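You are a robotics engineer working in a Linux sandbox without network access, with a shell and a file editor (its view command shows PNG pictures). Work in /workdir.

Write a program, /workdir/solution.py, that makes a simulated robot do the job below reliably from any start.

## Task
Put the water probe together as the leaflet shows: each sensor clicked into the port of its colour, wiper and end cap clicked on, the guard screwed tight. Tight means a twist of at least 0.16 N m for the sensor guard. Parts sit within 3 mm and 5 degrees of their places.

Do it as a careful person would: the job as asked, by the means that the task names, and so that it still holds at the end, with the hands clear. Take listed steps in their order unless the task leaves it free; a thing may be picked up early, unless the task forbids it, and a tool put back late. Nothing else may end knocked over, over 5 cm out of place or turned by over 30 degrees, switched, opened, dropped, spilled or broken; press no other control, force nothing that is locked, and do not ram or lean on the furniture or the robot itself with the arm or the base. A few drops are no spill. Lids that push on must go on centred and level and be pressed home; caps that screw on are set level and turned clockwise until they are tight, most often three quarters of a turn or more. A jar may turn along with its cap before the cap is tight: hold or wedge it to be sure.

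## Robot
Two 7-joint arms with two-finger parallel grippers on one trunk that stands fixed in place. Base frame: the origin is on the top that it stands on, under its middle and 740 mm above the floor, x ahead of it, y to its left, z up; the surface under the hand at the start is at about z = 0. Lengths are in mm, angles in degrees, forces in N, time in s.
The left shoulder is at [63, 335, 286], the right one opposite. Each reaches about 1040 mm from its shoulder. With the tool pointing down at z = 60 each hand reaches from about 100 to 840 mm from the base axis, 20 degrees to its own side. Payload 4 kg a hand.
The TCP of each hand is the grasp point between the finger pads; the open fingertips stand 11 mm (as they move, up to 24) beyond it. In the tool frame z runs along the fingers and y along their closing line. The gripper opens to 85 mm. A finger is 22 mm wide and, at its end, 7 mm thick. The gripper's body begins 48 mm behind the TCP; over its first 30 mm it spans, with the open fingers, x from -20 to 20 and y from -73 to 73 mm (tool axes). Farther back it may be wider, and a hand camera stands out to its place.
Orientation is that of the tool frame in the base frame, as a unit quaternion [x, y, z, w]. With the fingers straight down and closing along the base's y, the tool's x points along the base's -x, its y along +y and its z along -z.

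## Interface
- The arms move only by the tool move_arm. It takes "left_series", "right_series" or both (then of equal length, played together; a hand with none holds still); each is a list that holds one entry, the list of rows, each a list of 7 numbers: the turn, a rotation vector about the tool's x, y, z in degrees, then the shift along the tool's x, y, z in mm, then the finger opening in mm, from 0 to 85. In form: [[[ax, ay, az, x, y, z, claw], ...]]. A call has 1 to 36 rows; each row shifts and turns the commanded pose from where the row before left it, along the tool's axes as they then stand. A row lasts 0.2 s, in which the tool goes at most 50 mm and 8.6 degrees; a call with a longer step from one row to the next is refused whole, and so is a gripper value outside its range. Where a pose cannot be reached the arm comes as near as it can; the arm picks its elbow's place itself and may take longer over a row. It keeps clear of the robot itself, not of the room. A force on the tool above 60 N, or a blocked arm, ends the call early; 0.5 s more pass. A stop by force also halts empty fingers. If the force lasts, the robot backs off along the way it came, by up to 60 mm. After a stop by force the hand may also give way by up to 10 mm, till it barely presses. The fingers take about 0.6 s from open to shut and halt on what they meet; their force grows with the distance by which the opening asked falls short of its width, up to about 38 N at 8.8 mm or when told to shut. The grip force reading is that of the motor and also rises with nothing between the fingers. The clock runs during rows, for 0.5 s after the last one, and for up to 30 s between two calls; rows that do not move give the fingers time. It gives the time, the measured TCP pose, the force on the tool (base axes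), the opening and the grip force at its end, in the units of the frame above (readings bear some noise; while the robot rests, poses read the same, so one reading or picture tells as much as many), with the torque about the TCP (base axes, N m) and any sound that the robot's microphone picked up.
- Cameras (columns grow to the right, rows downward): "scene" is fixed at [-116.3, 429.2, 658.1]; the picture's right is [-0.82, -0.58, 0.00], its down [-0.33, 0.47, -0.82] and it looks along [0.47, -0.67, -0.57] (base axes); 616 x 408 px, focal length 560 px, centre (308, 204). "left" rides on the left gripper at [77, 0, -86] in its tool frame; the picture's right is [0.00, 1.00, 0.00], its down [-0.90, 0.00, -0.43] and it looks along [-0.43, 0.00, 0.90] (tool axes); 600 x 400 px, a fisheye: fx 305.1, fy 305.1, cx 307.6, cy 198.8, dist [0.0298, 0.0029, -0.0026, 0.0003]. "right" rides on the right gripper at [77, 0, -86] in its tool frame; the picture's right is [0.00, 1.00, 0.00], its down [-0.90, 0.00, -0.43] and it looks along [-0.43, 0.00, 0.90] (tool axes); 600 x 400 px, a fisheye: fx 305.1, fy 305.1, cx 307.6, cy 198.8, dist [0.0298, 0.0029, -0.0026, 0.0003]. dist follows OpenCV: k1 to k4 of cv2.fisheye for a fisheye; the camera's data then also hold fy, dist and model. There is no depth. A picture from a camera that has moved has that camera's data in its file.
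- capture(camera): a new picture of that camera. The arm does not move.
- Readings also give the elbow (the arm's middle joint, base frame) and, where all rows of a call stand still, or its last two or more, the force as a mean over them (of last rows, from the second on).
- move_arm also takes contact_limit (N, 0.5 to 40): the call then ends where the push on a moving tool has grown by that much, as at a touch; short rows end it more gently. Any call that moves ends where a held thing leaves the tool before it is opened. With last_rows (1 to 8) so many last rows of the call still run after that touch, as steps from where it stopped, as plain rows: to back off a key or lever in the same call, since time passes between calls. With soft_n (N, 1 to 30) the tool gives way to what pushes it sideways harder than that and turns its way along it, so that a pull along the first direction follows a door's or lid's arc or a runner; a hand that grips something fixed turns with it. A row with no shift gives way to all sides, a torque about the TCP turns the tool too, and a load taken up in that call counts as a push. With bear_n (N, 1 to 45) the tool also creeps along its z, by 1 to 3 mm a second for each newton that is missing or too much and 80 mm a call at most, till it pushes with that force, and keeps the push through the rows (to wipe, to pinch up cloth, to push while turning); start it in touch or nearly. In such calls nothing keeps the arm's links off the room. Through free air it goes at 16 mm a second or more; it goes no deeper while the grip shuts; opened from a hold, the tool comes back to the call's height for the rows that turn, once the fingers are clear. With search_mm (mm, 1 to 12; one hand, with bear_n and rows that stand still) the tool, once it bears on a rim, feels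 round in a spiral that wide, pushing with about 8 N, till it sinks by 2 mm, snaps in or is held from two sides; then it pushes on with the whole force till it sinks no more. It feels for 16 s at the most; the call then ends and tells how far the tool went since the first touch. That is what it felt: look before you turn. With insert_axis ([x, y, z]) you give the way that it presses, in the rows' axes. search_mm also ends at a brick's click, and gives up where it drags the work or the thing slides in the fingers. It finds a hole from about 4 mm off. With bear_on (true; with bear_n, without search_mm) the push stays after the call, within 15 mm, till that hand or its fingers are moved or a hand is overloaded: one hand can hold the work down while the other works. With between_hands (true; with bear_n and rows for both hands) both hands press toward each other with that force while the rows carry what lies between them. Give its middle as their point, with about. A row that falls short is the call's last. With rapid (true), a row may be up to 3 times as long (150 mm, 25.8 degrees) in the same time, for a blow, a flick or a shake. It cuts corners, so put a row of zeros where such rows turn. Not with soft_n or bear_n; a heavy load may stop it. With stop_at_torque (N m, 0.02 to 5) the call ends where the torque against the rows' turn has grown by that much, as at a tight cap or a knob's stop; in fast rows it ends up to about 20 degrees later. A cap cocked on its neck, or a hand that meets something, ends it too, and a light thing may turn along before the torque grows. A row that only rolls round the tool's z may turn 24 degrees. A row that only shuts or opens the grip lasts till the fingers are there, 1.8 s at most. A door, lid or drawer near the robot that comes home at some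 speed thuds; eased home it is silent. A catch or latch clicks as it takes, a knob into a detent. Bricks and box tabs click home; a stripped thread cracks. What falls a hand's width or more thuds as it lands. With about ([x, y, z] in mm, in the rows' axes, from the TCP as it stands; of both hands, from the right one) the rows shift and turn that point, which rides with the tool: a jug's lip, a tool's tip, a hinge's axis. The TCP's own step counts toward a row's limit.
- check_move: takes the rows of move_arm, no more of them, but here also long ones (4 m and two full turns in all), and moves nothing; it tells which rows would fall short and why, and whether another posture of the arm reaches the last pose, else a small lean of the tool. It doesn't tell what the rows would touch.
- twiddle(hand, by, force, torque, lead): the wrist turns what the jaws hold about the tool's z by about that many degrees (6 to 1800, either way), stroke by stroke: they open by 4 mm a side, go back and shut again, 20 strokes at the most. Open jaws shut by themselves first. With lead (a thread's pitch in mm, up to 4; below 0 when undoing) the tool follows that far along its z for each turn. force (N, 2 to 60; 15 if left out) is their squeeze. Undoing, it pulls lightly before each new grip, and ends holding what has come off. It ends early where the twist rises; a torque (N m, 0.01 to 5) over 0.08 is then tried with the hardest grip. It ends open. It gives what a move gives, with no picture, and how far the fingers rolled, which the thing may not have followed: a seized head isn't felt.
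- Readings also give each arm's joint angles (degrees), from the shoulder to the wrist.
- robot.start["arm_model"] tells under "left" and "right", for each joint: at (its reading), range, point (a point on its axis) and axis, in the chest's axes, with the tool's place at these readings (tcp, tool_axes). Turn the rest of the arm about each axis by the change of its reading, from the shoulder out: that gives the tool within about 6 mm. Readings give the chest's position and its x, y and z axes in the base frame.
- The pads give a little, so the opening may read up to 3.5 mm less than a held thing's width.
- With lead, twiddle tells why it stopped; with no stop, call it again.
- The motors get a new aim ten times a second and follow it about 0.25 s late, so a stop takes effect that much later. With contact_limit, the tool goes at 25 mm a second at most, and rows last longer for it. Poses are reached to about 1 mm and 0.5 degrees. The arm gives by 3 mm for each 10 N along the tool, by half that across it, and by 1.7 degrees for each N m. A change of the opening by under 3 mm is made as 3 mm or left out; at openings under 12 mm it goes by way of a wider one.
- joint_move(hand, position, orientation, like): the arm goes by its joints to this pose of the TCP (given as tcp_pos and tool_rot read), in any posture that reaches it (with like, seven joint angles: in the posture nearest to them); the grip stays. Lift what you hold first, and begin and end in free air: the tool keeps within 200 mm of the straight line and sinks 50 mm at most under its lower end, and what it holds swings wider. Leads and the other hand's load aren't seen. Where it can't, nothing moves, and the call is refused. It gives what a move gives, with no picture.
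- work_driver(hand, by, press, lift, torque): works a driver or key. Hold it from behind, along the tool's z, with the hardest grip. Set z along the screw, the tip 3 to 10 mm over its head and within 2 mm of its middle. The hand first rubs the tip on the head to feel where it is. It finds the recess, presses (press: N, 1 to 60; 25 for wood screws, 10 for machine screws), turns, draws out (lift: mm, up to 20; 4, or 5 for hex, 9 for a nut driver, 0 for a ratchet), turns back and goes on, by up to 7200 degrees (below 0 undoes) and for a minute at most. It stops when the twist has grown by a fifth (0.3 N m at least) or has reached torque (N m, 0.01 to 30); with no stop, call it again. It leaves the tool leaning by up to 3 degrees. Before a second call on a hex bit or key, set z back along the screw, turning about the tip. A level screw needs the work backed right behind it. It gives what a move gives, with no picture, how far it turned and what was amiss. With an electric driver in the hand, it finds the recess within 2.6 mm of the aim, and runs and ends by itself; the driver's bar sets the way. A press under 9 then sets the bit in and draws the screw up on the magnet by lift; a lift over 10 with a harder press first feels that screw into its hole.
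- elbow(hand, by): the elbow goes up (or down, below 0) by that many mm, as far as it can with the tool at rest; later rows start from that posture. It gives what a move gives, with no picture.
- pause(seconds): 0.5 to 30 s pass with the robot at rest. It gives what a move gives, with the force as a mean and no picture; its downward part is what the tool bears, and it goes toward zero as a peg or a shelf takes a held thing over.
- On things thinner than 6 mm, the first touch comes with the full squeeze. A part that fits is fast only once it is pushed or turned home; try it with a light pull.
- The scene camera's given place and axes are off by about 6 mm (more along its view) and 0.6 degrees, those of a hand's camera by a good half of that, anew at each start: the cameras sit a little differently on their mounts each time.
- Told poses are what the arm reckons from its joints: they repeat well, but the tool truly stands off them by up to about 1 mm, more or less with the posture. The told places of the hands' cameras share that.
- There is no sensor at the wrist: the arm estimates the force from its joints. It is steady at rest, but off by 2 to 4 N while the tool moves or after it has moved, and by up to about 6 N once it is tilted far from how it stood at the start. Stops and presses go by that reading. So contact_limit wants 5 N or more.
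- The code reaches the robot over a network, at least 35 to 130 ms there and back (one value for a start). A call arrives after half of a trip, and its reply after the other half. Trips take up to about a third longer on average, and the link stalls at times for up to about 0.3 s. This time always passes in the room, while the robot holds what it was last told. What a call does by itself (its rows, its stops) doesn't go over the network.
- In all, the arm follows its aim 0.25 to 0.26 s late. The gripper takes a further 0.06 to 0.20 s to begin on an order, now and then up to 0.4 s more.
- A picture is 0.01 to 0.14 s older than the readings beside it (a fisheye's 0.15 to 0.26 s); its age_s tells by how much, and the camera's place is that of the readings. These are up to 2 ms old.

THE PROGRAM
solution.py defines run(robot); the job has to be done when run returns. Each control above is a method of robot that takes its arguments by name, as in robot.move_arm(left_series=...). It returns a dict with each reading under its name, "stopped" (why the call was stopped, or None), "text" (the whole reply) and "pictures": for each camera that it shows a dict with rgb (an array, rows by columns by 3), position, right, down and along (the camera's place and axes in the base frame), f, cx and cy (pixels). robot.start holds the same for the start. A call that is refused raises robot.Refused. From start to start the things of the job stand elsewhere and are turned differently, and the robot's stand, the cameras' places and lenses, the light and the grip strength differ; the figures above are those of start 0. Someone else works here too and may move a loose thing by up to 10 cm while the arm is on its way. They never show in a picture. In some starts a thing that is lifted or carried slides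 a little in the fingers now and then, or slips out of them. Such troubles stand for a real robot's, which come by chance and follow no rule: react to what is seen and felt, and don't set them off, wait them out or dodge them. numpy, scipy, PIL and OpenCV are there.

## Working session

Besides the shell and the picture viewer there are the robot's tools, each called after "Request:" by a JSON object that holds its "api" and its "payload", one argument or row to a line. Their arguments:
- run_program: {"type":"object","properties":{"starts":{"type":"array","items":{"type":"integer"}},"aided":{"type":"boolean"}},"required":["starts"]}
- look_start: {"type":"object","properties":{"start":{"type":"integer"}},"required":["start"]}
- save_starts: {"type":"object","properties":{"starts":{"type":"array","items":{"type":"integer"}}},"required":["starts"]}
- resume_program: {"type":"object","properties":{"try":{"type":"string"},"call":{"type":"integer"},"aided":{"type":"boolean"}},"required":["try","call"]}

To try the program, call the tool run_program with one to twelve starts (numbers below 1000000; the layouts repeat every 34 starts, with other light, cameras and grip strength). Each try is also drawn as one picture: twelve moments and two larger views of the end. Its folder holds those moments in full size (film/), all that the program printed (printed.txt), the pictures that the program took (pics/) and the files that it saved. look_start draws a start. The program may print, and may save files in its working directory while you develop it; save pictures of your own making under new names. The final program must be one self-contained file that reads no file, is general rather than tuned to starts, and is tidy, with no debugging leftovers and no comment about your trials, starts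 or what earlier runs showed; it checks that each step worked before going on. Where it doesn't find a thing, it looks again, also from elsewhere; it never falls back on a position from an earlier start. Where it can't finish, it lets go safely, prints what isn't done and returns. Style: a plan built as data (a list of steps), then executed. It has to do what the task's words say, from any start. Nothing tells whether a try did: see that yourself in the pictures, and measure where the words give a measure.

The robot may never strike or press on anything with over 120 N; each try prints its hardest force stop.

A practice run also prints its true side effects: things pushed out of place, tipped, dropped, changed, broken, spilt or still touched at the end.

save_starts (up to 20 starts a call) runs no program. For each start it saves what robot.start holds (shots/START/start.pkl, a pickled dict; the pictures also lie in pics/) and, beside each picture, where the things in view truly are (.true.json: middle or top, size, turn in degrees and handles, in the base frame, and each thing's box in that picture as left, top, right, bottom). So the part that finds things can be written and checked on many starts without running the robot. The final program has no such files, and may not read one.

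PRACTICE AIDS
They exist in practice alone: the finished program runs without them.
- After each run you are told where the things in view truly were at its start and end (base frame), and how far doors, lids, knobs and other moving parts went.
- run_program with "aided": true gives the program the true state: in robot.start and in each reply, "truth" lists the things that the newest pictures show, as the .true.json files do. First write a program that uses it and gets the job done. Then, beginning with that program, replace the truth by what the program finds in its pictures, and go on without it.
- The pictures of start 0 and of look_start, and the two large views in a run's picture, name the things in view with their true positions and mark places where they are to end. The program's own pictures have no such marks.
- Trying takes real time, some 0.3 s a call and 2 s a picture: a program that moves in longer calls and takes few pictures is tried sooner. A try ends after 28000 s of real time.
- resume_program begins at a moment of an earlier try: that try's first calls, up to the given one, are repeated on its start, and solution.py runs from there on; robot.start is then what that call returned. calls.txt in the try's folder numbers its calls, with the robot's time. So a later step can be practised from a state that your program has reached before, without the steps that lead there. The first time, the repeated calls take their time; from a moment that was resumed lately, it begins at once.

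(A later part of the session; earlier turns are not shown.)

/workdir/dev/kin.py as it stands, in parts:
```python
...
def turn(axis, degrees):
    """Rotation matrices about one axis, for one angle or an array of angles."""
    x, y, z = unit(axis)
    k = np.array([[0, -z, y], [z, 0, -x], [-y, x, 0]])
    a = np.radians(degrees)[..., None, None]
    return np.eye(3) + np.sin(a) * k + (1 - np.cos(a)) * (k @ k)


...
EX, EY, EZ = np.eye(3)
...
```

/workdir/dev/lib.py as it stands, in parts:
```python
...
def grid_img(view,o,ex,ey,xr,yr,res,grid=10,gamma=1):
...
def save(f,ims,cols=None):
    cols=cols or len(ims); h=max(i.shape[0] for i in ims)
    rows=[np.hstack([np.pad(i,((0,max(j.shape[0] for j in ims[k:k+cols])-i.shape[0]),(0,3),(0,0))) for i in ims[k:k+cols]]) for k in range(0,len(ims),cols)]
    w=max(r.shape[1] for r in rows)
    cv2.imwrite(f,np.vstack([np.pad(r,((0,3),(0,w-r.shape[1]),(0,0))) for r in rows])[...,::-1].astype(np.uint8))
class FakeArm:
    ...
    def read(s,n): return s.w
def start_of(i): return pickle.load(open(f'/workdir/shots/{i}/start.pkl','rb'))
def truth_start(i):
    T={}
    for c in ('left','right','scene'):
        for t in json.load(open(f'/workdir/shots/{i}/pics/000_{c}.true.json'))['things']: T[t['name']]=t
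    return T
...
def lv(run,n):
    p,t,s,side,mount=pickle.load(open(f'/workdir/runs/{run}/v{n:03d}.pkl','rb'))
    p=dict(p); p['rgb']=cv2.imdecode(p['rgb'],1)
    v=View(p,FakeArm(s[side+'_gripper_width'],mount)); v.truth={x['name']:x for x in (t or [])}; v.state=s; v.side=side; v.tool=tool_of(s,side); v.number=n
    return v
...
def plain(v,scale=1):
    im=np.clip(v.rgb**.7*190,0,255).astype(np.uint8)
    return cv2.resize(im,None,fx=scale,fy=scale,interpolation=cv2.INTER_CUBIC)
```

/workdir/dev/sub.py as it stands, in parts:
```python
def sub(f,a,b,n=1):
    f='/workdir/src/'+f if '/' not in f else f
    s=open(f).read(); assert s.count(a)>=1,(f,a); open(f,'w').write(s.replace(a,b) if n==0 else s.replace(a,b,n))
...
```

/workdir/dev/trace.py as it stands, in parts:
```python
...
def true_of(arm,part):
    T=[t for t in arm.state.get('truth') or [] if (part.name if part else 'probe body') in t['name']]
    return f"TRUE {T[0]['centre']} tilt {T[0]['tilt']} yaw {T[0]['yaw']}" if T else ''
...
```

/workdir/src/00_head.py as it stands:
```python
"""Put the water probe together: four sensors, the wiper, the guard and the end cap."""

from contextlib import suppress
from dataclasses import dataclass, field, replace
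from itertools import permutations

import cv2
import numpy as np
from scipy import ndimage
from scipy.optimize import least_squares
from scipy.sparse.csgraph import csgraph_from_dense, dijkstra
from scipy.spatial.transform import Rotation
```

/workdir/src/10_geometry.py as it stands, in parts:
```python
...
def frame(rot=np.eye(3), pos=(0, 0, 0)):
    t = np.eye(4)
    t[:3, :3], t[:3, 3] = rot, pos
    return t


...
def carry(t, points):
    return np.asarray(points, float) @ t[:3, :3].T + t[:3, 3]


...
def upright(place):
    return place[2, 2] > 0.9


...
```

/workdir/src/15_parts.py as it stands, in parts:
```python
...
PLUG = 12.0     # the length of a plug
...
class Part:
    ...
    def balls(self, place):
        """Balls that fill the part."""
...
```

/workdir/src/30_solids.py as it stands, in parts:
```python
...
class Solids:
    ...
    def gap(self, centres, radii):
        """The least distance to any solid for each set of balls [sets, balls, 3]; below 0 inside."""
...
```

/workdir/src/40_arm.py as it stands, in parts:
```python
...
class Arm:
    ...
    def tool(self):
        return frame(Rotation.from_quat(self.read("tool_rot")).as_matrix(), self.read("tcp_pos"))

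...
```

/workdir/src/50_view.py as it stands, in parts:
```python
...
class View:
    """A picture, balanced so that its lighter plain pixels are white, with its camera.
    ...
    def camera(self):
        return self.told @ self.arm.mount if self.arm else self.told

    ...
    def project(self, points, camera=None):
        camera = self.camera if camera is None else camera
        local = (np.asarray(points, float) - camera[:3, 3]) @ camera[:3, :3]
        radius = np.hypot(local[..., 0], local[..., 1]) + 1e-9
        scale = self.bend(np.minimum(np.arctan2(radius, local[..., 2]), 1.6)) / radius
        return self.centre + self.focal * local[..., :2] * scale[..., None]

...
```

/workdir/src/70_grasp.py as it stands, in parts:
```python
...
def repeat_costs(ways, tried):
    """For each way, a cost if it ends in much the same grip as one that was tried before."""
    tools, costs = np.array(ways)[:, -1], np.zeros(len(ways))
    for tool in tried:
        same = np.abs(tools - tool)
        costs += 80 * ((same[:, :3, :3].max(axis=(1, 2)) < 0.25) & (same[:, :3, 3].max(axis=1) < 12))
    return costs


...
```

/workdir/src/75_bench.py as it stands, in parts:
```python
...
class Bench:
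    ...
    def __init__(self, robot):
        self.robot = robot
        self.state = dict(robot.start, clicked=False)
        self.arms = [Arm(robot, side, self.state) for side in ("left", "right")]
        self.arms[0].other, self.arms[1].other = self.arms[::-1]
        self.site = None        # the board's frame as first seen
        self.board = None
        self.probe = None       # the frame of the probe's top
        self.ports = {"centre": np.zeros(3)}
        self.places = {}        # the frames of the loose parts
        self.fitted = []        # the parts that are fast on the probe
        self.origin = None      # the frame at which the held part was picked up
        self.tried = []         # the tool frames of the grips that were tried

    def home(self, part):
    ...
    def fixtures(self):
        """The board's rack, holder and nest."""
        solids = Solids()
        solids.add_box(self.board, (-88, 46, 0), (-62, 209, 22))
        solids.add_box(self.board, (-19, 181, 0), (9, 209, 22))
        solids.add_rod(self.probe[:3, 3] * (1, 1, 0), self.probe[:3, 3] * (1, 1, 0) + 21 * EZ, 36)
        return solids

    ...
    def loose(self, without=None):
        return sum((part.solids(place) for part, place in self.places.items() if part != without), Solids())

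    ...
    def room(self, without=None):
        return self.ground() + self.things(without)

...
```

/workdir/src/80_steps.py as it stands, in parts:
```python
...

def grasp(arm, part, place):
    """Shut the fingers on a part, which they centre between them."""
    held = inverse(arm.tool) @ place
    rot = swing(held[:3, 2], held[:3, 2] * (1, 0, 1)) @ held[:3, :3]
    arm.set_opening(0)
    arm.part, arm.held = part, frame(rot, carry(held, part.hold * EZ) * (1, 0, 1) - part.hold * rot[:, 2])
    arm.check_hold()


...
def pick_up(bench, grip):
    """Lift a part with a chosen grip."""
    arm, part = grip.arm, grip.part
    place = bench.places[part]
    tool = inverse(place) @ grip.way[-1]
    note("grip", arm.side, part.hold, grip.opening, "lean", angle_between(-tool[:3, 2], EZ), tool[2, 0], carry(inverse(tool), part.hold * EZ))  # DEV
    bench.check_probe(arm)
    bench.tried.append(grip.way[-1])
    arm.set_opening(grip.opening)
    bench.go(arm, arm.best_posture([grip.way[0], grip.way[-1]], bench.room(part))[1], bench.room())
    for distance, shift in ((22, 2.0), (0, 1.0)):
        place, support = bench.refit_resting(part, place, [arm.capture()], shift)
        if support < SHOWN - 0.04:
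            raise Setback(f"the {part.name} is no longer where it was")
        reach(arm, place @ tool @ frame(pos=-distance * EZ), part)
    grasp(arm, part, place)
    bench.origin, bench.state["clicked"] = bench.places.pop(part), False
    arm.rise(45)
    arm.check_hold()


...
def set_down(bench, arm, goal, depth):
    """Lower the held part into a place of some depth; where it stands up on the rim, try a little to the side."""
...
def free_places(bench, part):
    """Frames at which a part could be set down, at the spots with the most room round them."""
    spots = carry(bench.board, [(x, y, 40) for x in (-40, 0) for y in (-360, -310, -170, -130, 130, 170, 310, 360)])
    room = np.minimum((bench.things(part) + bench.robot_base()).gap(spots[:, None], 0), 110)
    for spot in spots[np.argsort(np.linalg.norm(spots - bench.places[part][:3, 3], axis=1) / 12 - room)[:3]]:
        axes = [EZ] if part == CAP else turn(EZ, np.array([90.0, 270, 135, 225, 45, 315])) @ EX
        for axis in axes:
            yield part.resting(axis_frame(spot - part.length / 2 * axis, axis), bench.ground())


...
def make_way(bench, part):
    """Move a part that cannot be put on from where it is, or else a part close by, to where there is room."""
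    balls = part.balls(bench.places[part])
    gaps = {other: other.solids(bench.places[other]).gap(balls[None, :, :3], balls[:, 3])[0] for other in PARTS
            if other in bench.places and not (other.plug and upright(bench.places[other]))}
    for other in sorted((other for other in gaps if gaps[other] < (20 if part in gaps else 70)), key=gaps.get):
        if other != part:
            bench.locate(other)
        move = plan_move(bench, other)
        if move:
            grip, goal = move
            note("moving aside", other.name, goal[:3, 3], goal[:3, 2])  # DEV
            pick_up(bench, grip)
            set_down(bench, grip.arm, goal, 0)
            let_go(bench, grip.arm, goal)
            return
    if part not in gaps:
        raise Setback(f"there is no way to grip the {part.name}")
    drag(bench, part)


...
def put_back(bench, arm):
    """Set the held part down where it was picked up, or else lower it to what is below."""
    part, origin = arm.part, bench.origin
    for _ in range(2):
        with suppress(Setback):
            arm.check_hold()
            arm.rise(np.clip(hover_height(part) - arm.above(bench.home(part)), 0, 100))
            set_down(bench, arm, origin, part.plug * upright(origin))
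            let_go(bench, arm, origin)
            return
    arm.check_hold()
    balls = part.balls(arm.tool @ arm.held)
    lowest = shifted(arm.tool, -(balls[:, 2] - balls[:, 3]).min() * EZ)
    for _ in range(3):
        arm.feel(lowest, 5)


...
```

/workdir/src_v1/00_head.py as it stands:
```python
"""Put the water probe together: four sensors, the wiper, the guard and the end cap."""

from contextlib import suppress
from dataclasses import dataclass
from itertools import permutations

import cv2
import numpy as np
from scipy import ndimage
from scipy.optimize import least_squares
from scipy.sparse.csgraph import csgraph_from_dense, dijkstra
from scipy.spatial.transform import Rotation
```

View /workdir/start0/pics/000_scene.png

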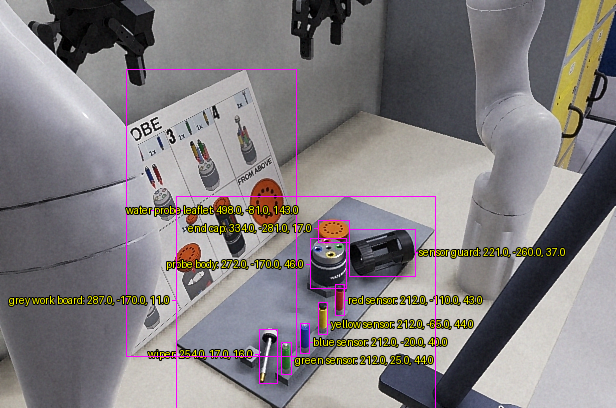

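```bash
cd /workdir; ls pics | head -30; cat > dev/leaf.py <<'E'
exec(open('dev/lib.py').read())
ims=[]
for i in (0,3,5,7,9,11):
    s=start_of(i); T=truth_start(i)
    c=np.array(T['water probe leaflet']['centre'])
    v=View(s['pictures']['scene'])
    up=turn(EY,15)@EZ
    ims.append(grid_img(v,c,-EY,-up,(-220,220),(-150,150),0.8,grid=0))
save('/tmp/leaf.png',ims,3)
E
OMP_NUM_THREADS=1 python dev/leaf.py
```

```text
a.png
b.png
m.png
m2.png
sheet0.png
sheet1.png
sheet2.png
```

View /tmp/leaf.png

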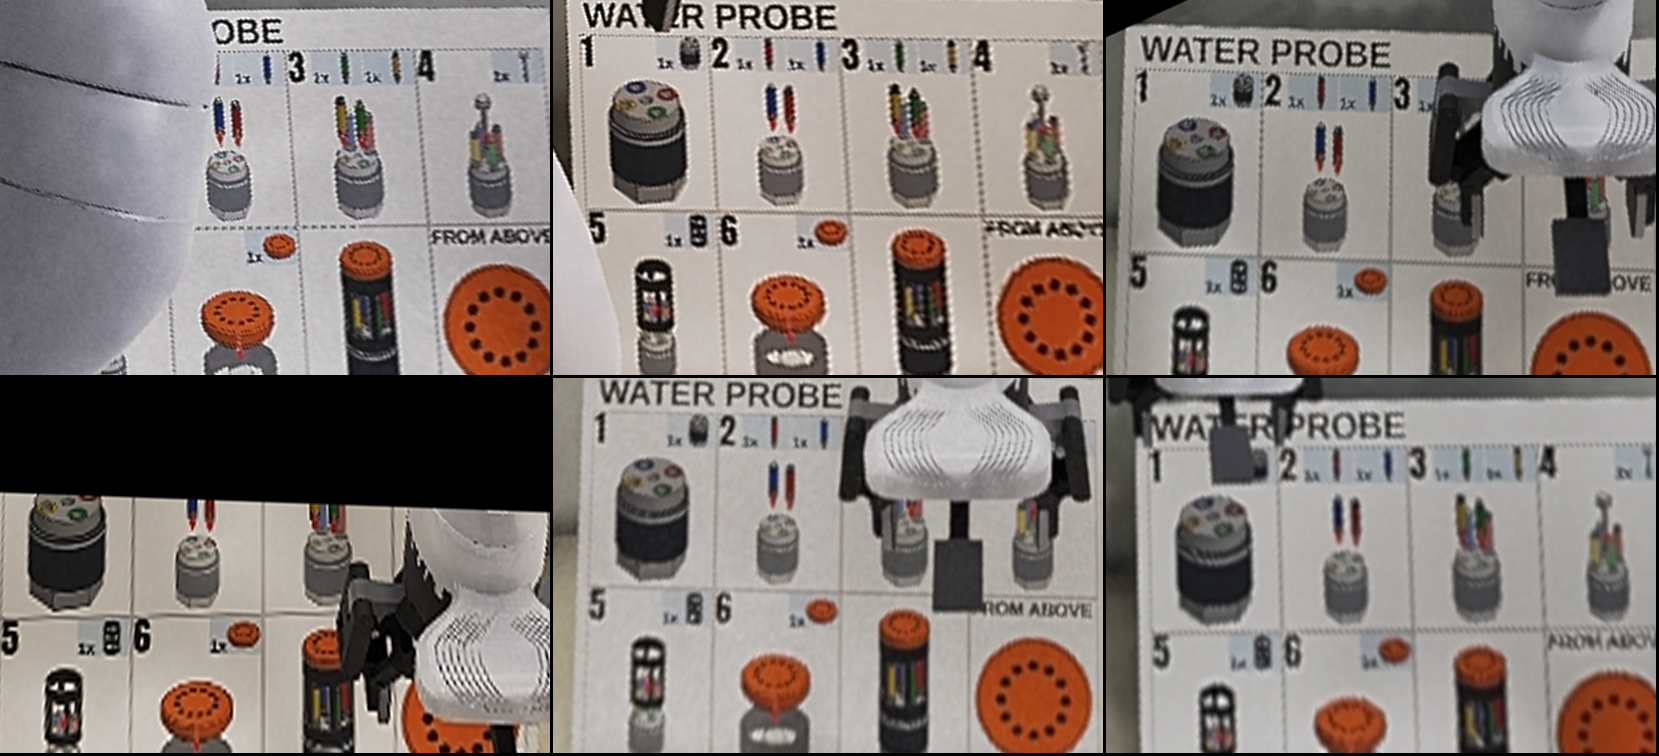

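```bash
cd /workdir; grep -n -A48 "STEP click in the wiper" runs/034_start18/log.txt | cut -c1-230 | grep -v "joint" | head -90
```

```text
410:>> STEP click in the wiper [cpu 137]
414-  view 60 (call 264)
419-  view 61 (call 269)
420->> fit107 rest wiper s=0.53 c[294.7 409.4  15.4] tilt 85.3 head -160.1 foot moved [ 0.4 -2.9  0.4] err [-1.3 -0.6 -0.6] T84/83 v[60, 61]
421->> fit108 rest wiper s=0.52 c[294.7 409.4  15.7] tilt 84.4 head -160.2 foot moved [-0. -0.  0.] err [-1.3 -0.6 -0.3] T84/83 v[60, 61]
422->> grip cost 160.89 [cpu 144]
423->> grip left 77 35.6 lean 100.0 -0.98 [ 7.  -0.  19.8] [cpu 144]
427-  view 62 (call 273)
428->> fit109 probe  s=0.51 c[270.7 229.   83.1] tilt 0.0 head 0.4 foot moved [-1.5 -0.9  0. ] err [-1.3  0.  -0.4] T0/-90 v[62]
429-  #274 535s l move_  p[268.9 140.2 191.9] z[0.06, 0.63, -0.77] F[ 3.  -1.9 -0.8] w35.2 g0.1 q[  38   36  -39  105 -148  -89  -36]   
436-  view 63 (call 281)
437->> fit110 rest wiper s=0.52 c[295.  408.2  15.8] tilt 84.4 head -160.2 foot moved [ 0.3 -1.2  0. ] err [-1.  -1.8 -0.2] T84/83 v[63]
438-  #282 553s l move_ {'contact_limit': 6} p[263.4 405.9  60.4] z[-0.18, -0.28, -0.94] F[ 0.1 -0.3 -0.4] w35.2 g0.1 q[-58  35 -34 131  15  37  -7]   
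439-  view 64 (call 283)
440->> fit111 rest wiper s=0.47 c[295.  409.5  15.7] tilt 84.3 head -160.2 foot moved [ 0.1  1.3 -0.1] err [-1.  -0.5 -0.3] T84/83 v[64]
441-  #284 554s l move_ {'contact_limit': 6} p[261.8 404.4  50.5] z[-0.18, -0.28, -0.94] F[ 0.5 -0.1  0.5] w35.2 g0.1 q[-57  36 -33 132  16  34  -8]  stopped in row 5 (left hand): the force on the tool changed by as much as was as
442-  #285 556s l move_ {'contact_limit': 6} p[261.9 404.5  50.5] z[-0.18, -0.28, -0.94] F[ 0.4  0.8 -0.6] w35.5 g0.4 q[-56  36 -33 132  16  34  -8]  stopped in row 2 (left hand): the force on the tool changed by as much as was as
443->> SETBACK something is in the way to the wiper [cpu 146]
444-  #286 557s l move_  p[261.5 404.1  50.4] z[-0.18, -0.29, -0.94] F[ 0.7 -0.3 -0.6] w43.5 g0.0 q[-57  37 -33 132  16  35  -8]   
445-  #287 558s l move_  p[269.6 415.1 104.1] z[-0.18, -0.28, -0.94] F[ 1.  -1.6 -0.4] w43.5 g0.1 q[-62  29 -38 127  10  47  -2]   
446:>> STEP click in the wiper [cpu 146]
447-  #288 560s r move_  p[ 200.1 -319.4  399.9] z[-0.0, -0.0, -1.0] F[0.2 1.  1.2] w85.2 g0.0 q[  4 -24   0 107   0  97  26]   
451-  view 65 (call 292)
453-  view 66 (call 294)
455-  view 67 (call 296)
457-  view 68 (call 298)
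459-  view 69 (call 300)
460->> fit112 probe  s=0.55 c[271.3 229.6  83.1] tilt 0.0 head 0.6 foot moved [0.6 0.6 0. ] err [-0.7  0.6 -0.4] T0/-90 v[69]
461->> fit113 rest end cap s=0.67 c[366.5  92.5  17. ] tilt 0.0 head -36.6 foot moved [ 1.6 -0.5 -0. ] err [-1.5 -0.5 -0. ] T0/172 v[65, 66, 68, 67]
462->> fit114 rest guard s=0.16 c[310.6 260.8  56. ] tilt 0.2 head 97.8 foot moved [ 6.8 -7.4 -0. ] err [  3.6 -48.2  19. ] T90/-162 v[66, 68, 67, 65]
463->> fit115 rest guard s=0.59 c[306.5 309.2  36.9] tilt 89.5 head 107.9 foot moved [ 2.1  0.9 -0.5] err [-0.5  0.2 -0.1] T90/-162 v[66, 67, 68, 65]
464->> fit116 rest guard s=0.58 c[306.5 309.2  37. ] tilt 89.9 head 107.9 foot moved [-0.1 -0.  -0. ] err [-0.5  0.2  0. ] T90/-162 v[66, 67, 68, 65]
465->> fit117 rest guard s=0.52 c[306.6 308.7  37. ] tilt 88.3 head -72.5 foot moved [-2.2 -0.9 -1.4] err [-0.4 -0.3 -0. ] T90/-162 v[66, 67, 68, 65]
466->> fit118 rest guard s=0.53 c[306.6 308.8  37.1] tilt 89.8 head -72.0 foot moved [-0.4 -0.  -0.1] err [-0.4 -0.2  0.1] T90/-162 v[66, 67, 68, 65]
467->> fit119 rest guard s=0.13 c[319.9 286.7  36.4] tilt 90.9 head -114.6 foot moved [0.5 4.9 0.2] err [ 12.9 -22.3  -0.6] T90/-162 v[66, 68, 67, 65]
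468->> fit120 rest guard s=0.13 c[320.2 286.5  37. ] tilt 90.0 head -114.6 foot moved [ 0.2 -0.2  0.1] err [ 13.2 -22.5   0. ] T90/-162 v[66, 68, 67, 65]
469->> fit121 rest guard s=0.14 c[318.  284.7  36.6] tilt 91.3 head 52.4 foot moved [-2.7  4.4  0.7] err [ 11.  -24.3  -0.4] T90/-162 v[66, 68, 67, 65]
470->> fit122 rest guard s=0.13 c[318.  284.1  37.2] tilt 90.3 head 51.9 foot moved [-0.3 -0.3  0. ] err [ 11.  -24.9   0.2] T90/-162 v[66, 68, 67, 65]
471->> fit123 rest guard s=0.26 c[313.6 290.8  34.9] tilt 86.0 head 108.8 foot moved [ 1.7  1.  -5.4] err [  6.6 -18.2  -2.1] T90/-162 v[66, 68, 67, 65]
472->> fit124 rest guard s=0.29 c[313.6 289.8  37. ] tilt 89.9 head 107.8 foot moved [-0.8 -1.2 -0.2] err [  6.6 -19.2  -0. ] T90/-162 v[66, 68, 67, 65]
473->> fit125 rest guard s=0.20 c[301.3 327.7  35.1] tilt 90.8 head 108.9 foot moved [ 1.8 -0.2 -1.3] err [-5.7 18.7 -1.9] T90/-162 v[68, 67, 66, 65]
474->> fit126 rest guard s=0.19 c[300.8 327.8  37.1] tilt 90.2 head 109.0 foot moved [-0.4  0.1 -0. ] err [-6.2 18.8  0.1] T90/-162 v[68, 67, 66, 65]
475->> fit127 rest wiper s=0.11 c[333.3  86.8  38. ] tilt 0.1 head -152.7 foot moved [-7.  -5.1 -0. ] err [  37.3 -323.2   22. ] T84/83 v[65, 66, 68, 67]
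476->> fit128 rest wiper s=0.52 c[294.9 410.4  16.3] tilt 84.1 head -159.7 foot moved [-1.1  0.4  0.3] err [-1.1  0.4  0.3] T84/83 v[68, 67, 65, 66]
477->> fit129 rest wiper s=0.51 c[294.9 410.4  15.9] tilt 84.1 head -159.7 foot moved [ 0. -0.  0.] err [-1.1  0.4 -0.1] T84/83 v[68, 67, 65, 66]
478->> fit130 rest wiper s=0.22 c[322.7 383.2  16.6] tilt 85.0 head -100.0 foot moved [-0.5 -2.1  1.2] err [ 26.7 -26.8   0.6] T84/83 v[68, 67, 66, 65]
479->> fit131 rest wiper s=0.20 c[321.6 384.7  15.7] tilt 84.5 head -102.6 foot moved [ 0.8  1.1 -0.1] err [ 25.6 -25.3  -0.3] T84/83 v[68, 67, 66, 65]
480->> fit132 rest wiper s=0.21 c[309.8 392.3  14.5] tilt 83.9 head -124.7 foot moved [-0.  -3.  -1.7] err [ 13.8 -17.7  -1.5] T84/83 v[68, 67, 66, 65]
481->> fit133 rest wiper s=0.20 c[306.2 394.6  15.7] tilt 84.4 head -130.5 foot moved [-0.3 -0.3 -0. ] err [ 10.2 -15.4  -0.3] T84/83 v[68, 67, 66, 65]
482->> fit134 rest wiper s=0.14 c[384.6 145.8  16. ] tilt 84.8 head 90.2 foot moved [ 2.3 -0.1  0.4] err [  88.6 -264.2   -0. ] T84/83 v[66, 68, 65, 67]
483->> fit135 rest wiper s=0.15 c[384.7 145.8  15.8] tilt 84.3 head 90.4 foot moved [0.3 0.  0. ] err [  88.7 -264.2   -0.2] T84/83 v[66, 68, 65, 67]
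484-  #301 594s l move_  p[200.4 600.1 400. ] z[-0.0, 0.0, -1.0] F[ 0.4 -1.2 -1.4] w84.8 g0.0 q[-87  -1 -23  90   0  90 -27]   
488-  view 70 (call 305)
491-  view 71 (call 308)
492->> fit136 rest wiper s=0.50 c[294.5 409.   16. ] tilt 83.9 head -159.9 foot moved [-0.4 -1.6 -0.1] err [-1.5 -1.  -0. ] T84/83 v[70, 71]
493->> fit137 rest wiper s=0.50 c[294.5 408.9  15.8] tilt 84.3 head -159.9 foot moved [-0. -0.  0.] err [-1.5 -1.1 -0.2] T84/83 v[70, 71]
494->> grip cost 188.63 [cpu 167]
--
515:>> STEP click in the wiper [cpu 168]
516-  #324 639s l move_  p[270.3 416.4 105. ] z[-0.18, -0.28, -0.94] F[ 0.3 -0.4 -1.5] w85.2 g0.1 q[ -78   43  -67  126 -148  -55  -30]   
518-  view 75 (call 326)
520-  view 76 (call 328)
522-  view 77 (call 330)
524-  view 78 (call 332)
526-  view 79 (call 334)
527->> fit141 probe  s=0.51 c[270.7 229.6  83.1] tilt 0.0 head 0.4 foot moved [-0.7  0.7  0. ] err [-1.3  0.6 -0.4] T0/-90 v[79]
528->> fit142 rest end cap s=0.68 c[366.3  93.6  17. ] tilt 0.0 head 6.2 foot moved [ 1.1  0.1 -0. ] err [-1.7  0.6 -0. ] T0/172 v[75, 76, 78, 77]
529->> fit143 rest guard s=0.25 c[300.2 330.7  56. ] tilt 0.4 head 45.5 foot moved [ 4.1 -9.8 -0. ] err [-6.8 21.7 19. ] T90/-162 v[78, 77, 76, 75]
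530->> fit144 rest guard s=0.56 c[306.1 308.3  40.2] tilt 92.4 head -71.7 foot moved [-4.8  4.7  5.2] err [-0.9 -0.7  3.2] T90/-162 v[78, 77, 76, 75]
531->> fit145 rest guard s=0.49 c[306.3 307.5  37.1] tilt 89.9 head -71.8 foot moved [ 0.3 -0.8  0.1] err [-0.7 -1.5  0.1] T90/-162 v[78, 77, 76, 75]
532->> fit146 rest guard s=0.58 c[305.9 308.8  40.3] tilt 89.0 head 108.3 foot moved [0.3 6.8 2.5] err [-1.1 -0.2  3.3] T90/-162 v[78, 77, 76, 75]
533->> fit147 rest guard s=0.49 c[306.1 308.1  37.1] tilt 89.9 head 108.3 foot moved [ 0.3 -0.6  0. ] err [-0.9 -0.9  0.1] T90/-162 v[78, 77, 76, 75]
534->> fit148 rest guard s=0.17 c[303.9 279.6  35.7] tilt 88.4 head -127.0 foot moved [-7.6 -1.6 -2.7] err [ -3.1 -29.4  -1.3] T90/-162 v[78, 77, 76, 75]
535->> fit149 rest guard s=0.17 c[303.1 280.8  37.1] tilt 89.9 head -126.1 foot moved [-1.3  1.7 -0. ] err [ -3.9 -28.2   0.1] T90/-162 v[78, 77, 76, 75]
536->> fit150 rest guard s=0.13 c[306.3 272.2  36. ] tilt 93.3 head 6.1 foot moved [ 1.7 -4.2  1.8] err [ -0.7 -36.8  -1. ] T90/-162 v[78, 77, 76, 75]
537->> fit151 rest guard s=0.12 c[304.  270.9  37.1] tilt 90.0 head 9.1 foot moved [-1.9 -3.7  0.1] err [ -3.  -38.1   0.1] T90/-162 v[78, 77, 76, 75]
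538->> fit152 rest guard s=0.30 c[311.9 290.3  37.7] tilt 90.7 head 108.5 foot moved [-0.4  1.1  1.2] err [  4.9 -18.7   0.7] T90/-162 v[78, 77, 76, 75]
539->> fit153 rest guard s=0.29 c[311.9 290.5  37.1] tilt 90.2 head 108.6 foot moved [0.1 0.3 0.1] err [  4.9 -18.5   0.1] T90/-162 v[78, 77, 76, 75]
540->> fit154 rest guard s=0.27 c[299.6 327.8  38.5] tilt 89.7 head 108.0 foot moved [-0.4  0.6  1.2] err [-7.4 18.8  1.5] T90/-162 v[78, 77, 76, 75]
541->> fit155 rest guard s=0.27 c[300.  327.   37.1] tilt 90.2 head 108.1 foot moved [ 0.4 -0.8 -0. ] err [-7.  18.   0.1] T90/-162 v[78, 77, 76, 75]
542->> fit156 rest wiper s=0.15 c[327.4 414.   38. ] tilt 0.1 head 12.2 foot moved [ 1.6 -7.   0. ] err [31.4  4.  22. ] T84/83 v[78, 77, 76, 75]
543->> fit157 rest wiper s=0.49 c[294.5 408.9  17.5] tilt 84.5 head -160.0 foot moved [-1.5 -0.1  1.7] err [-1.5 -1.1  1.5] T84/83 v[78, 77, 75, 76]
544->> fit158 rest wiper s=0.48 c[294.5 408.8  15.8] tilt 84.5 head -160.3 foot moved [ 0.1 -0.2  0. ] err [-1.5 -1.2 -0.2] T84/83 v[78, 77, 75, 76]
545->> fit159 rest wiper s=0.20 c[320.1 382.9  16.4] tilt 84.3 head -103.5 foot moved [-1.  -5.5  0.5] err [ 24.1 -27.1   0.4] T84/83 v[78, 77, 75, 76]
546->> fit160 rest wiper s=0.21 c[319.1 383.1  15.7] tilt 84.3 head -104.2 foot moved [-0.5  0.1  0. ] err [ 23.1 -26.9  -0.3] T84/83 v[78, 77, 75, 76]
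547->> fit161 rest wiper s=0.17 c[355.7 444.4  16.2] tilt 85.0 head 40.9 foot moved [-0.2  1.1  0.7] err [59.7 34.4  0.2] T84/83 v[78, 77, 75, 76]
548->> fit162 rest wiper s=0.17 c[355.8 444.4  15.8] tilt 84.5 head 40.8 foot moved [0. 0. 0.] err [59.8 34.4 -0.2] T84/83 v[78, 77, 75, 76]
549->> fit163 rest wiper s=0.14 c[302.4 445.6  15.9] tilt 82.2 head 134.4 foot moved [-2.  -0.8 -1.5] err [ 6.4 35.6 -0.1] T84/83 v[78, 77, 75, 76]
550->> fit164 rest wiper s=0.14 c[300.  448.6  16.2] tilt 84.3 head 135.1 foot moved [-2.1  3.4  0.4] err [ 4.  38.6  0.2] T84/83 v[78, 77, 75, 76]
554-  view 80 (call 338)
```

```bash
cd /workdir; sed -n 40,80p dev/lib.py; cat src/50_view.py | sed -n 1,75p
```

```text
        M=np.array([[size/h,0,size-m[0]*size/h],[0,size/h,size-m[1]*size/h]])
        im=cv2.warpAffine(im,M,(2*size,2*size),flags=cv2.INTER_AREA)
    return im
def loadv(f,mount=None):
    p,t,s=pickle.load(open(f+'.pkl','rb')); return View(p,FakeArm(s['left_gripper_width'],mount)),t,s
def tool_of(s,side='left'): return frame(Rotation.from_quat(s[side+'_tool_rot']).as_matrix(),s[side+'_tcp_pos'])
def desc(part,pl):
    a=pl[:3,2]; return f"c{carry(pl,part.length/2*EZ)} foot{pl[:3,3]} tilt{np.degrees(np.arccos(a[2])):.1f} head{np.degrees(np.arctan2(a[1],a[0])):.1f}"
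def lv(run,n):
    p,t,s,side,mount=pickle.load(open(f'/workdir/runs/{run}/v{n:03d}.pkl','rb'))
    p=dict(p); p['rgb']=cv2.imdecode(p['rgb'],1)
    v=View(p,FakeArm(s[side+'_gripper_width'],mount)); v.truth={x['name']:x for x in (t or [])}; v.state=s; v.side=side; v.tool=tool_of(s,side); v.number=n
    return v
def fits_of(run):
    out=[]
    with open(f'/workdir/runs/{run}/fits.pkl','rb') as f:
        while True:
            try: out.append(pickle.load(f))
            except EOFError: break
    return {r[0]:r for r in out}
def plain(v,scale=1):
    im=np.clip(v.rgb**.7*190,0,255).astype(np.uint8)
    return cv2.resize(im,None,fx=scale,fy=scale,interpolation=cv2.INTER_CUBIC)
# ---------------------------------------------------------------- pictures


HUES = {"red": (0, 13, 0.42), "orange": (24, 15, 0.45), "gold": (39, 14, 0.35), "yellow": (49, 14, 0.42),
        "green": (128, 42, 0.28), "blue": (226, 22, 0.36)}      # hue, its spread, least saturation


def ramp(value, low, high):
    return np.clip((value - low) / (high - low), 0, 1)


def hue_of(rgb):
    r, g, b = np.moveaxis(rgb, -1, 0)
    return np.degrees(np.arctan2(1.732 * (g - b), 2 * r - g - b))


def likeness(rgb, colour):
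    """From 0 to 1, how well balanced pixels suit a colour."""
    top = rgb.max(axis=-1)
    saturation = (top - rgb.min(axis=-1)) / (top + 0.06)
    if colour in HUES:
        hue, spread, least = HUES[colour]
        off = np.abs(wrap(hue_of(rgb) - hue))
        return ramp(off, 1.4 * spread, 0.7 * spread) * ramp(saturation, least - 0.1, least + 0.1)
    plain = ramp(saturation, 0.42, 0.28) if colour != "any" else np.ones_like(top)
    return plain * {"black": ramp(top, 0.55, 0.33), "white": ramp(top, 0.55, 0.95)}.get(colour, 1.0)


class View:
    """A picture, balanced so that its lighter plain pixels are white, with its camera.
    A hand camera's place is corrected by its arm's mount, and its fingers are masked."""

    def __init__(self, picture, arm=None):
        self.picture, self.arm = picture, arm
        self.rgb = picture["rgb"].astype(np.float32)
        pixels = self.rgb[::4, ::4].reshape(-1, 3)
        light = pixels.min(axis=1)
        self.rgb /= np.median(pixels[light >= np.median(light)], axis=0) + 1
        axes = Rotation.from_matrix(np.array([picture[name] for name in ("right", "down", "along")]).T)
        self.told = frame(axes.as_matrix(), picture["position"])
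        self.focal = np.array([picture["f"], picture.get("fy", picture["f"])])
        self.centre = np.array([picture["cx"], picture["cy"]]) - 0.5
        self.dist = picture.get("dist")
        self.open = np.zeros(self.rgb.shape[:2], np.float32)
        self.open[3:-3, 3:-3] = 1
        if arm:
            self.mask_hand(float(np.clip(arm.read("gripper_width"), 0, 85)))

    def mask_hand(self, opening):
        camera, h, t = CAMERA @ self.arm.mount, opening / 2, fingertip(opening)
        margin = 0.5 if self.arm.calibrated else 3.5
        fingers = [[(x, y, z) for x in (-11, 11) for y, z in outline] for outline in (
            [(h - margin, t + margin), (h + 8 + margin, t + margin), (h - margin, t - 38), (h + 17, t - 38)],
            [(h - 3, t - 34), (h + 34, t - 34), (h / 2 + 80, -70), (h / 2 - 3, -62)])]
        palm = [(x, y, z) for x in (-20, 20) for y in (-45, 45) for z in (-46, -80)]
        for corners in [palm] + fingers + [np.array(finger) * (1, -1, 1) for finger in fingers]:
            hull = cv2.convexHull(self.project(corners, camera).astype(np.int32))
            cv2.fillConvexPoly(self.open, hull, 0)
        rows, columns = np.indices(self.open.shape)
        self.open[np.hypot(columns - self.centre[0], rows - self.centre[1]) > 1.1 * self.focal[0]] = 0

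    @property
    def camera(self):
        return self.told @ self.arm.mount if self.arm else self.told

    def bend(self, angle):
        """The distance from the picture's centre, in focal lengths, of a ray at this angle."""
        if self.dist is None:
            return np.tan(np.minimum(angle, 1.5))
        return angle * np.polyval([*self.dist[::-1], 1.0], angle ** 2)

    def project(self, points, camera=None):
        camera = self.camera if camera is None else camera
        local = (np.asarray(points, float) - camera[:3, 3]) @ camera[:3, :3]
        radius = np.hypot(local[..., 0], local[..., 1]) + 1e-9
```

```bash
cd /workdir; cat > dev/h1.py <<'E'
exec(open('dev/lib.py').read())
import itertools
ims=[]
B=frame(pos=(286,230,0))
for n in (60,61,63,64,70,71):
    v=lv('034_start18',n); im=plain(v,4)
    lo,hi=np.array((-19,181,8.)),np.array((9,209,22.))
    C=np.array(list(itertools.product(*zip(lo,hi))))
    px=(v.project(carry(B,C))+.5)*4
    for i,j in itertools.combinations(range(8),2):
        if bin(i^j).count('1')==1: cv2.line(im,tuple(px[i].astype(int).tolist()),tuple(px[j].astype(int).tolist()),(255,0,255),1)
    m=px.mean(0); h=max(np.ptp(px,axis=0).max()*1.1,150)
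    M=np.array([[250/h,0,250-m[0]*250/h],[0,250/h,250-m[1]*250/h]])
    ims.append(cv2.warpAffine(im,M,(500,500),flags=cv2.INTER_AREA))
save('/tmp/h.png',ims,3)
E
OMP_NUM_THREADS=1 python dev/h1.py
```

```text
(no output)
```

View /tmp/h.png

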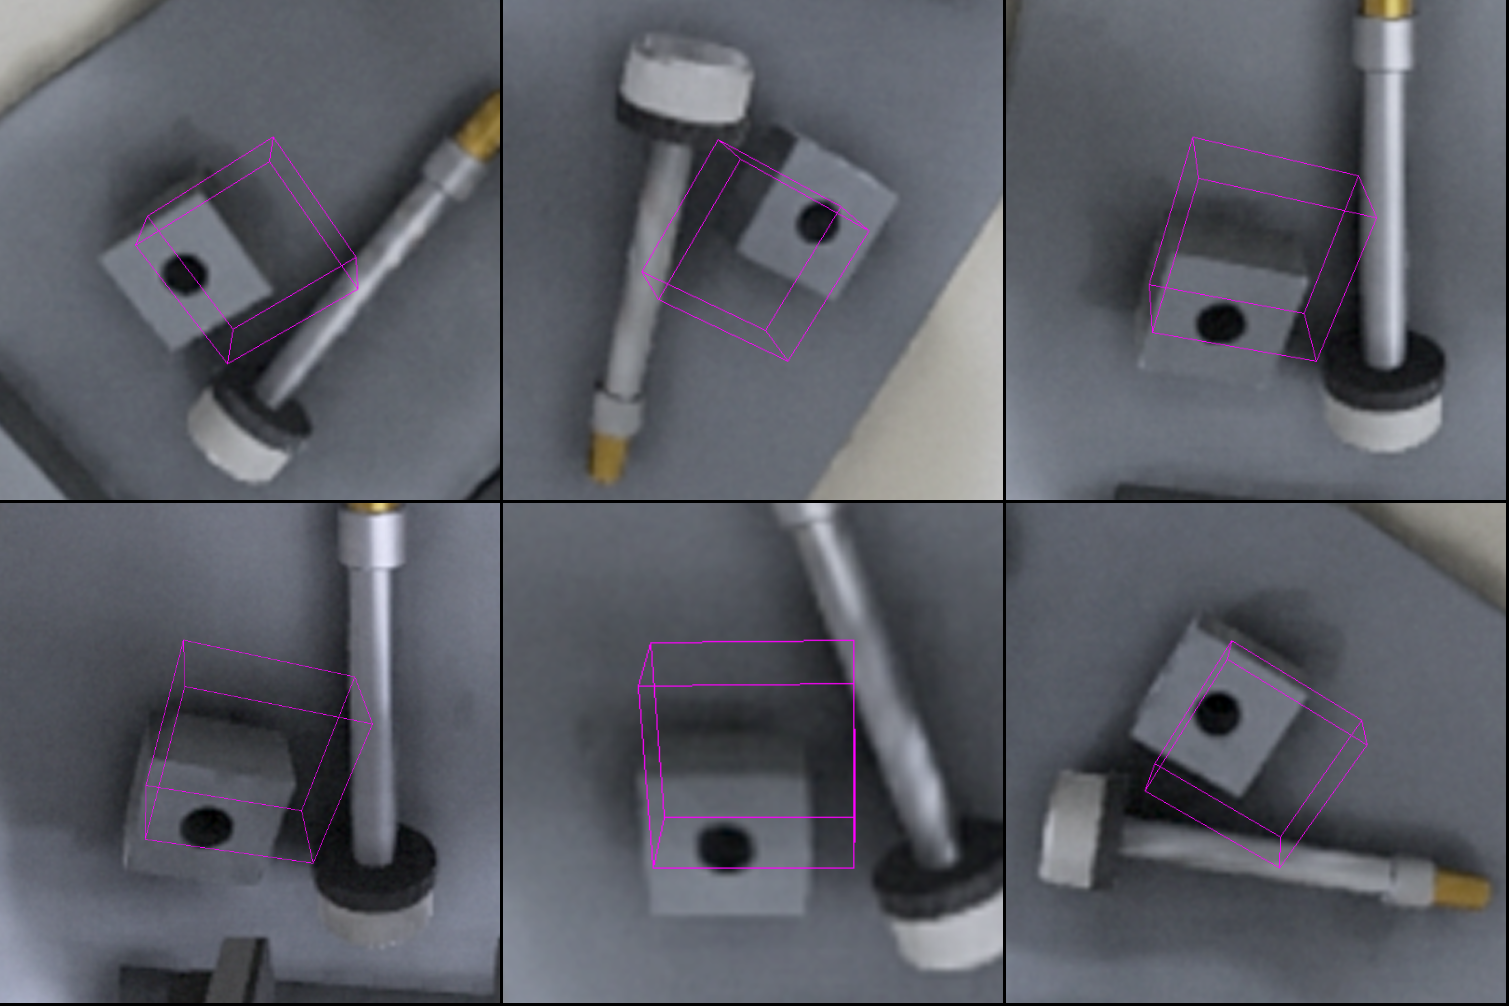

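```bash
cd /workdir; cat > dev/h2.py <<'E'
exec(open('dev/lib.py').read())
import os
ims=[]
for run in sorted(os.listdir('runs')):
    if not run.startswith(('034','032')): continue
    i=int(run.split('start')[1])%34; T=truth_start(i); p=np.array(T['probe body']['centre'])*(1,1,0)+(15,0,0)
    best=None
    for n in range(6,26):
        v=lv(run,n)
        if not v.arm.calibrated: continue
        d=np.linalg.norm(v.camera[:2,3]-p[:2]-(-30,180))+ (v.camera[2,3]>400)*100
        px=v.project(p+(-20,190,22))
        if not (60<px[0]<540 and 30<px[1]<300): continue
        if best is None or d<best[0]: best=(d,v)
    if best is None: continue
    v=best[1]
    im=grid_img(v,p+22*EZ,EX,EY,(-100,30),(140,235),0.5,grid=20,gamma=.7); cv2.putText(im,run[9:],(200,180),0,.5,(0,255,0)); ims.append(im)
save('/tmp/h.png',ims,6)
E
OMP_NUM_THREADS=1 python dev/h2.py
```

```text
(no output)
```

View /tmp/h.png

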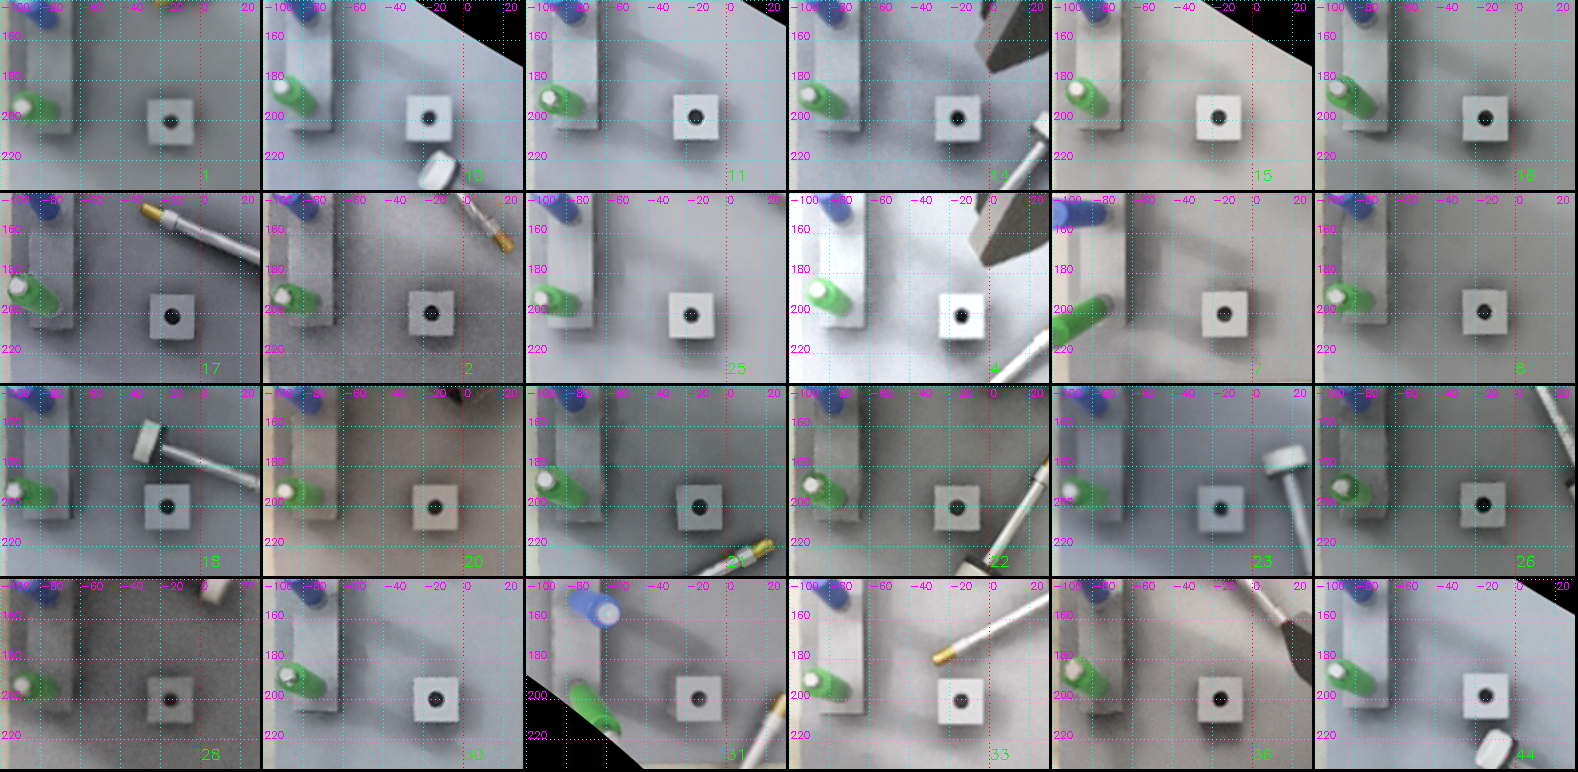

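```bash
cd /workdir; cat > /tmp/e.py <<'E'
exec(open('dev/sub.py').read())
sub('75_bench','(-19, 181, 0), (9, 209, 22)','(-28, 187, 0), (-2, 213, 22)')
sub('75_bench','''        self.tried = []         # the tool frames of the grips that were tried
''','''        self.holes = []         # the frames at which parts stood in the rack
        self.tried = []         # the tool frames of the grips that were tried
''')
sub('80_steps','''    bench.origin, bench.state["clicked"] = bench.places.pop(part), False
''','''    bench.origin, bench.state["clicked"] = bench.places.pop(part), False
    if part.plug and upright(place):
        bench.holes.append(place)
''')
sub('80_steps','''    """Frames at which a part could be set down, at the spots with the most room round them."""
''','''    """Frames at which a part could be set down: the rack's empty holes, and the spots with the most room."""
    for hole in bench.holes if part.plug else ():
        if bench.loose().gap(carry(hole, 30 * EZ)[None, None], 0)[0] > 20:
            yield hole
''')
sub('80_steps','''            if other in bench.places and not (other.plug and upright(bench.places[other]))}
    for other in sorted((other for other in gaps if gaps[other] < (20 if part in gaps else 70)), key=gaps.get):
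''','''            if other == part or other in bench.places and not in_rack(other, bench.places[other])}
    for other in sorted((other for other in gaps if gaps[other] < (70 if racked else 20)), key=gaps.get):
''')
sub('80_steps','''    balls = part.balls(bench.places[part])
    gaps = {''','''    balls, racked = part.balls(bench.places[part]), in_rack(part, bench.places[part])
    gaps = {''')
sub('80_steps','''            set_down(bench, grip.arm, goal, 0)
''','''            set_down(bench, grip.arm, goal, PLUG * in_rack(other, goal))
''')
sub('80_steps','''    if part not in gaps:
''','''    if racked:
''')
sub('80_steps','''    if part.plug and upright(place):
        bench.holes''','''    if in_rack(part, place):
        bench.holes''')
sub('80_steps','set_down(bench, arm, origin, part.plug * upright(origin))','set_down(bench, arm, origin, PLUG * in_rack(part, origin))')
sub('80_steps','''def grasp(arm, part, place):''','''def in_rack(part, place):
    return bool(part.plug) and upright(place)


def grasp(arm, part, place):''')
sub('70_grasp','''        same = np.abs(tools - tool)
        costs += 80 * ((same[:, :3, :3].max(axis=(1, 2)) < 0.25) & (same[:, :3, 3].max(axis=1) < 12))
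''','''        alike = np.abs(tools[:, :3, 1] @ tool[:3, 1]) * (tools[:, :3, 2] @ tool[:3, 2]) > 0.96
        costs += 80 * (alike & (np.linalg.norm(tools[:, :3, 3] - tool[:3, 3], axis=1) < 16))
''')
E
cat dev/sub.py; python /tmp/e.py; grep -n "def make_way" -A24 src/80_steps.py
```

```text
def sub(f,a,b,n=1):
    f='/workdir/src/'+f if '/' not in f else f
    s=open(f).read(); assert s.count(a)>=1,(f,a); open(f,'w').write(s.replace(a,b) if n==0 else s.replace(a,b,n))
def cut(f,a,b,new):
    f='/workdir/src/'+f
    s=open(f).read(); i=s.index(a); j=s.index(b,i+1) if b else len(s); open(f,'w').write(s[:i]+new+s[j:])
199:def make_way(bench, part):
200-    """Move a part that cannot be put on from where it is, or else a part close by, to where there is room."""
201-    balls = part.balls(bench.places[part])
202-    gaps = {other: other.solids(bench.places[other]).gap(balls[None, :, :3], balls[:, 3])[0] for other in PARTS
203-            if other in bench.places and not (other.plug and upright(bench.places[other]))}
204-    for other in sorted((other for other in gaps if gaps[other] < (20 if part in gaps else 70)), key=gaps.get):
205-        if other != part:
206-            bench.locate(other)
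207-        move = plan_move(bench, other)
208-        if move:
209-            grip, goal = move
210-            note("moving aside", other.name, goal[:3, 3], goal[:3, 2])  # DEV
211-            pick_up(bench, grip)
212-            set_down(bench, grip.arm, goal, 0)
213-            let_go(bench, grip.arm, goal)
214-            return
215-    if part not in gaps:
216-        raise Setback(f"there is no way to grip the {part.name}")
217-    drag(bench, part)
218-
219-
220-def put_on(bench, part):
221-    """Bring a part to its place on the probe and let it stand there."""
222-    for _ in range(5):
223-        bench.locate(part)Traceback (most recent call last):
  File "/tmp/e.py", line 2, in <module>
    sub('75_bench','(-19, 181, 0), (9, 209, 22)','(-28, 187, 0), (-2, 213, 22)')
    ~~~^^^^^^^^^^^^^^^^^^^^^^^^^^^^^^^^^^^^^^^^^^^^^^^^^^^^^^^^^^^^^^^^^^^^^^^^^
  File "<string>", line 3, in sub
FileNotFoundError: [Errno 2] No such file or directory: '/workdir/src/75_bench'
```

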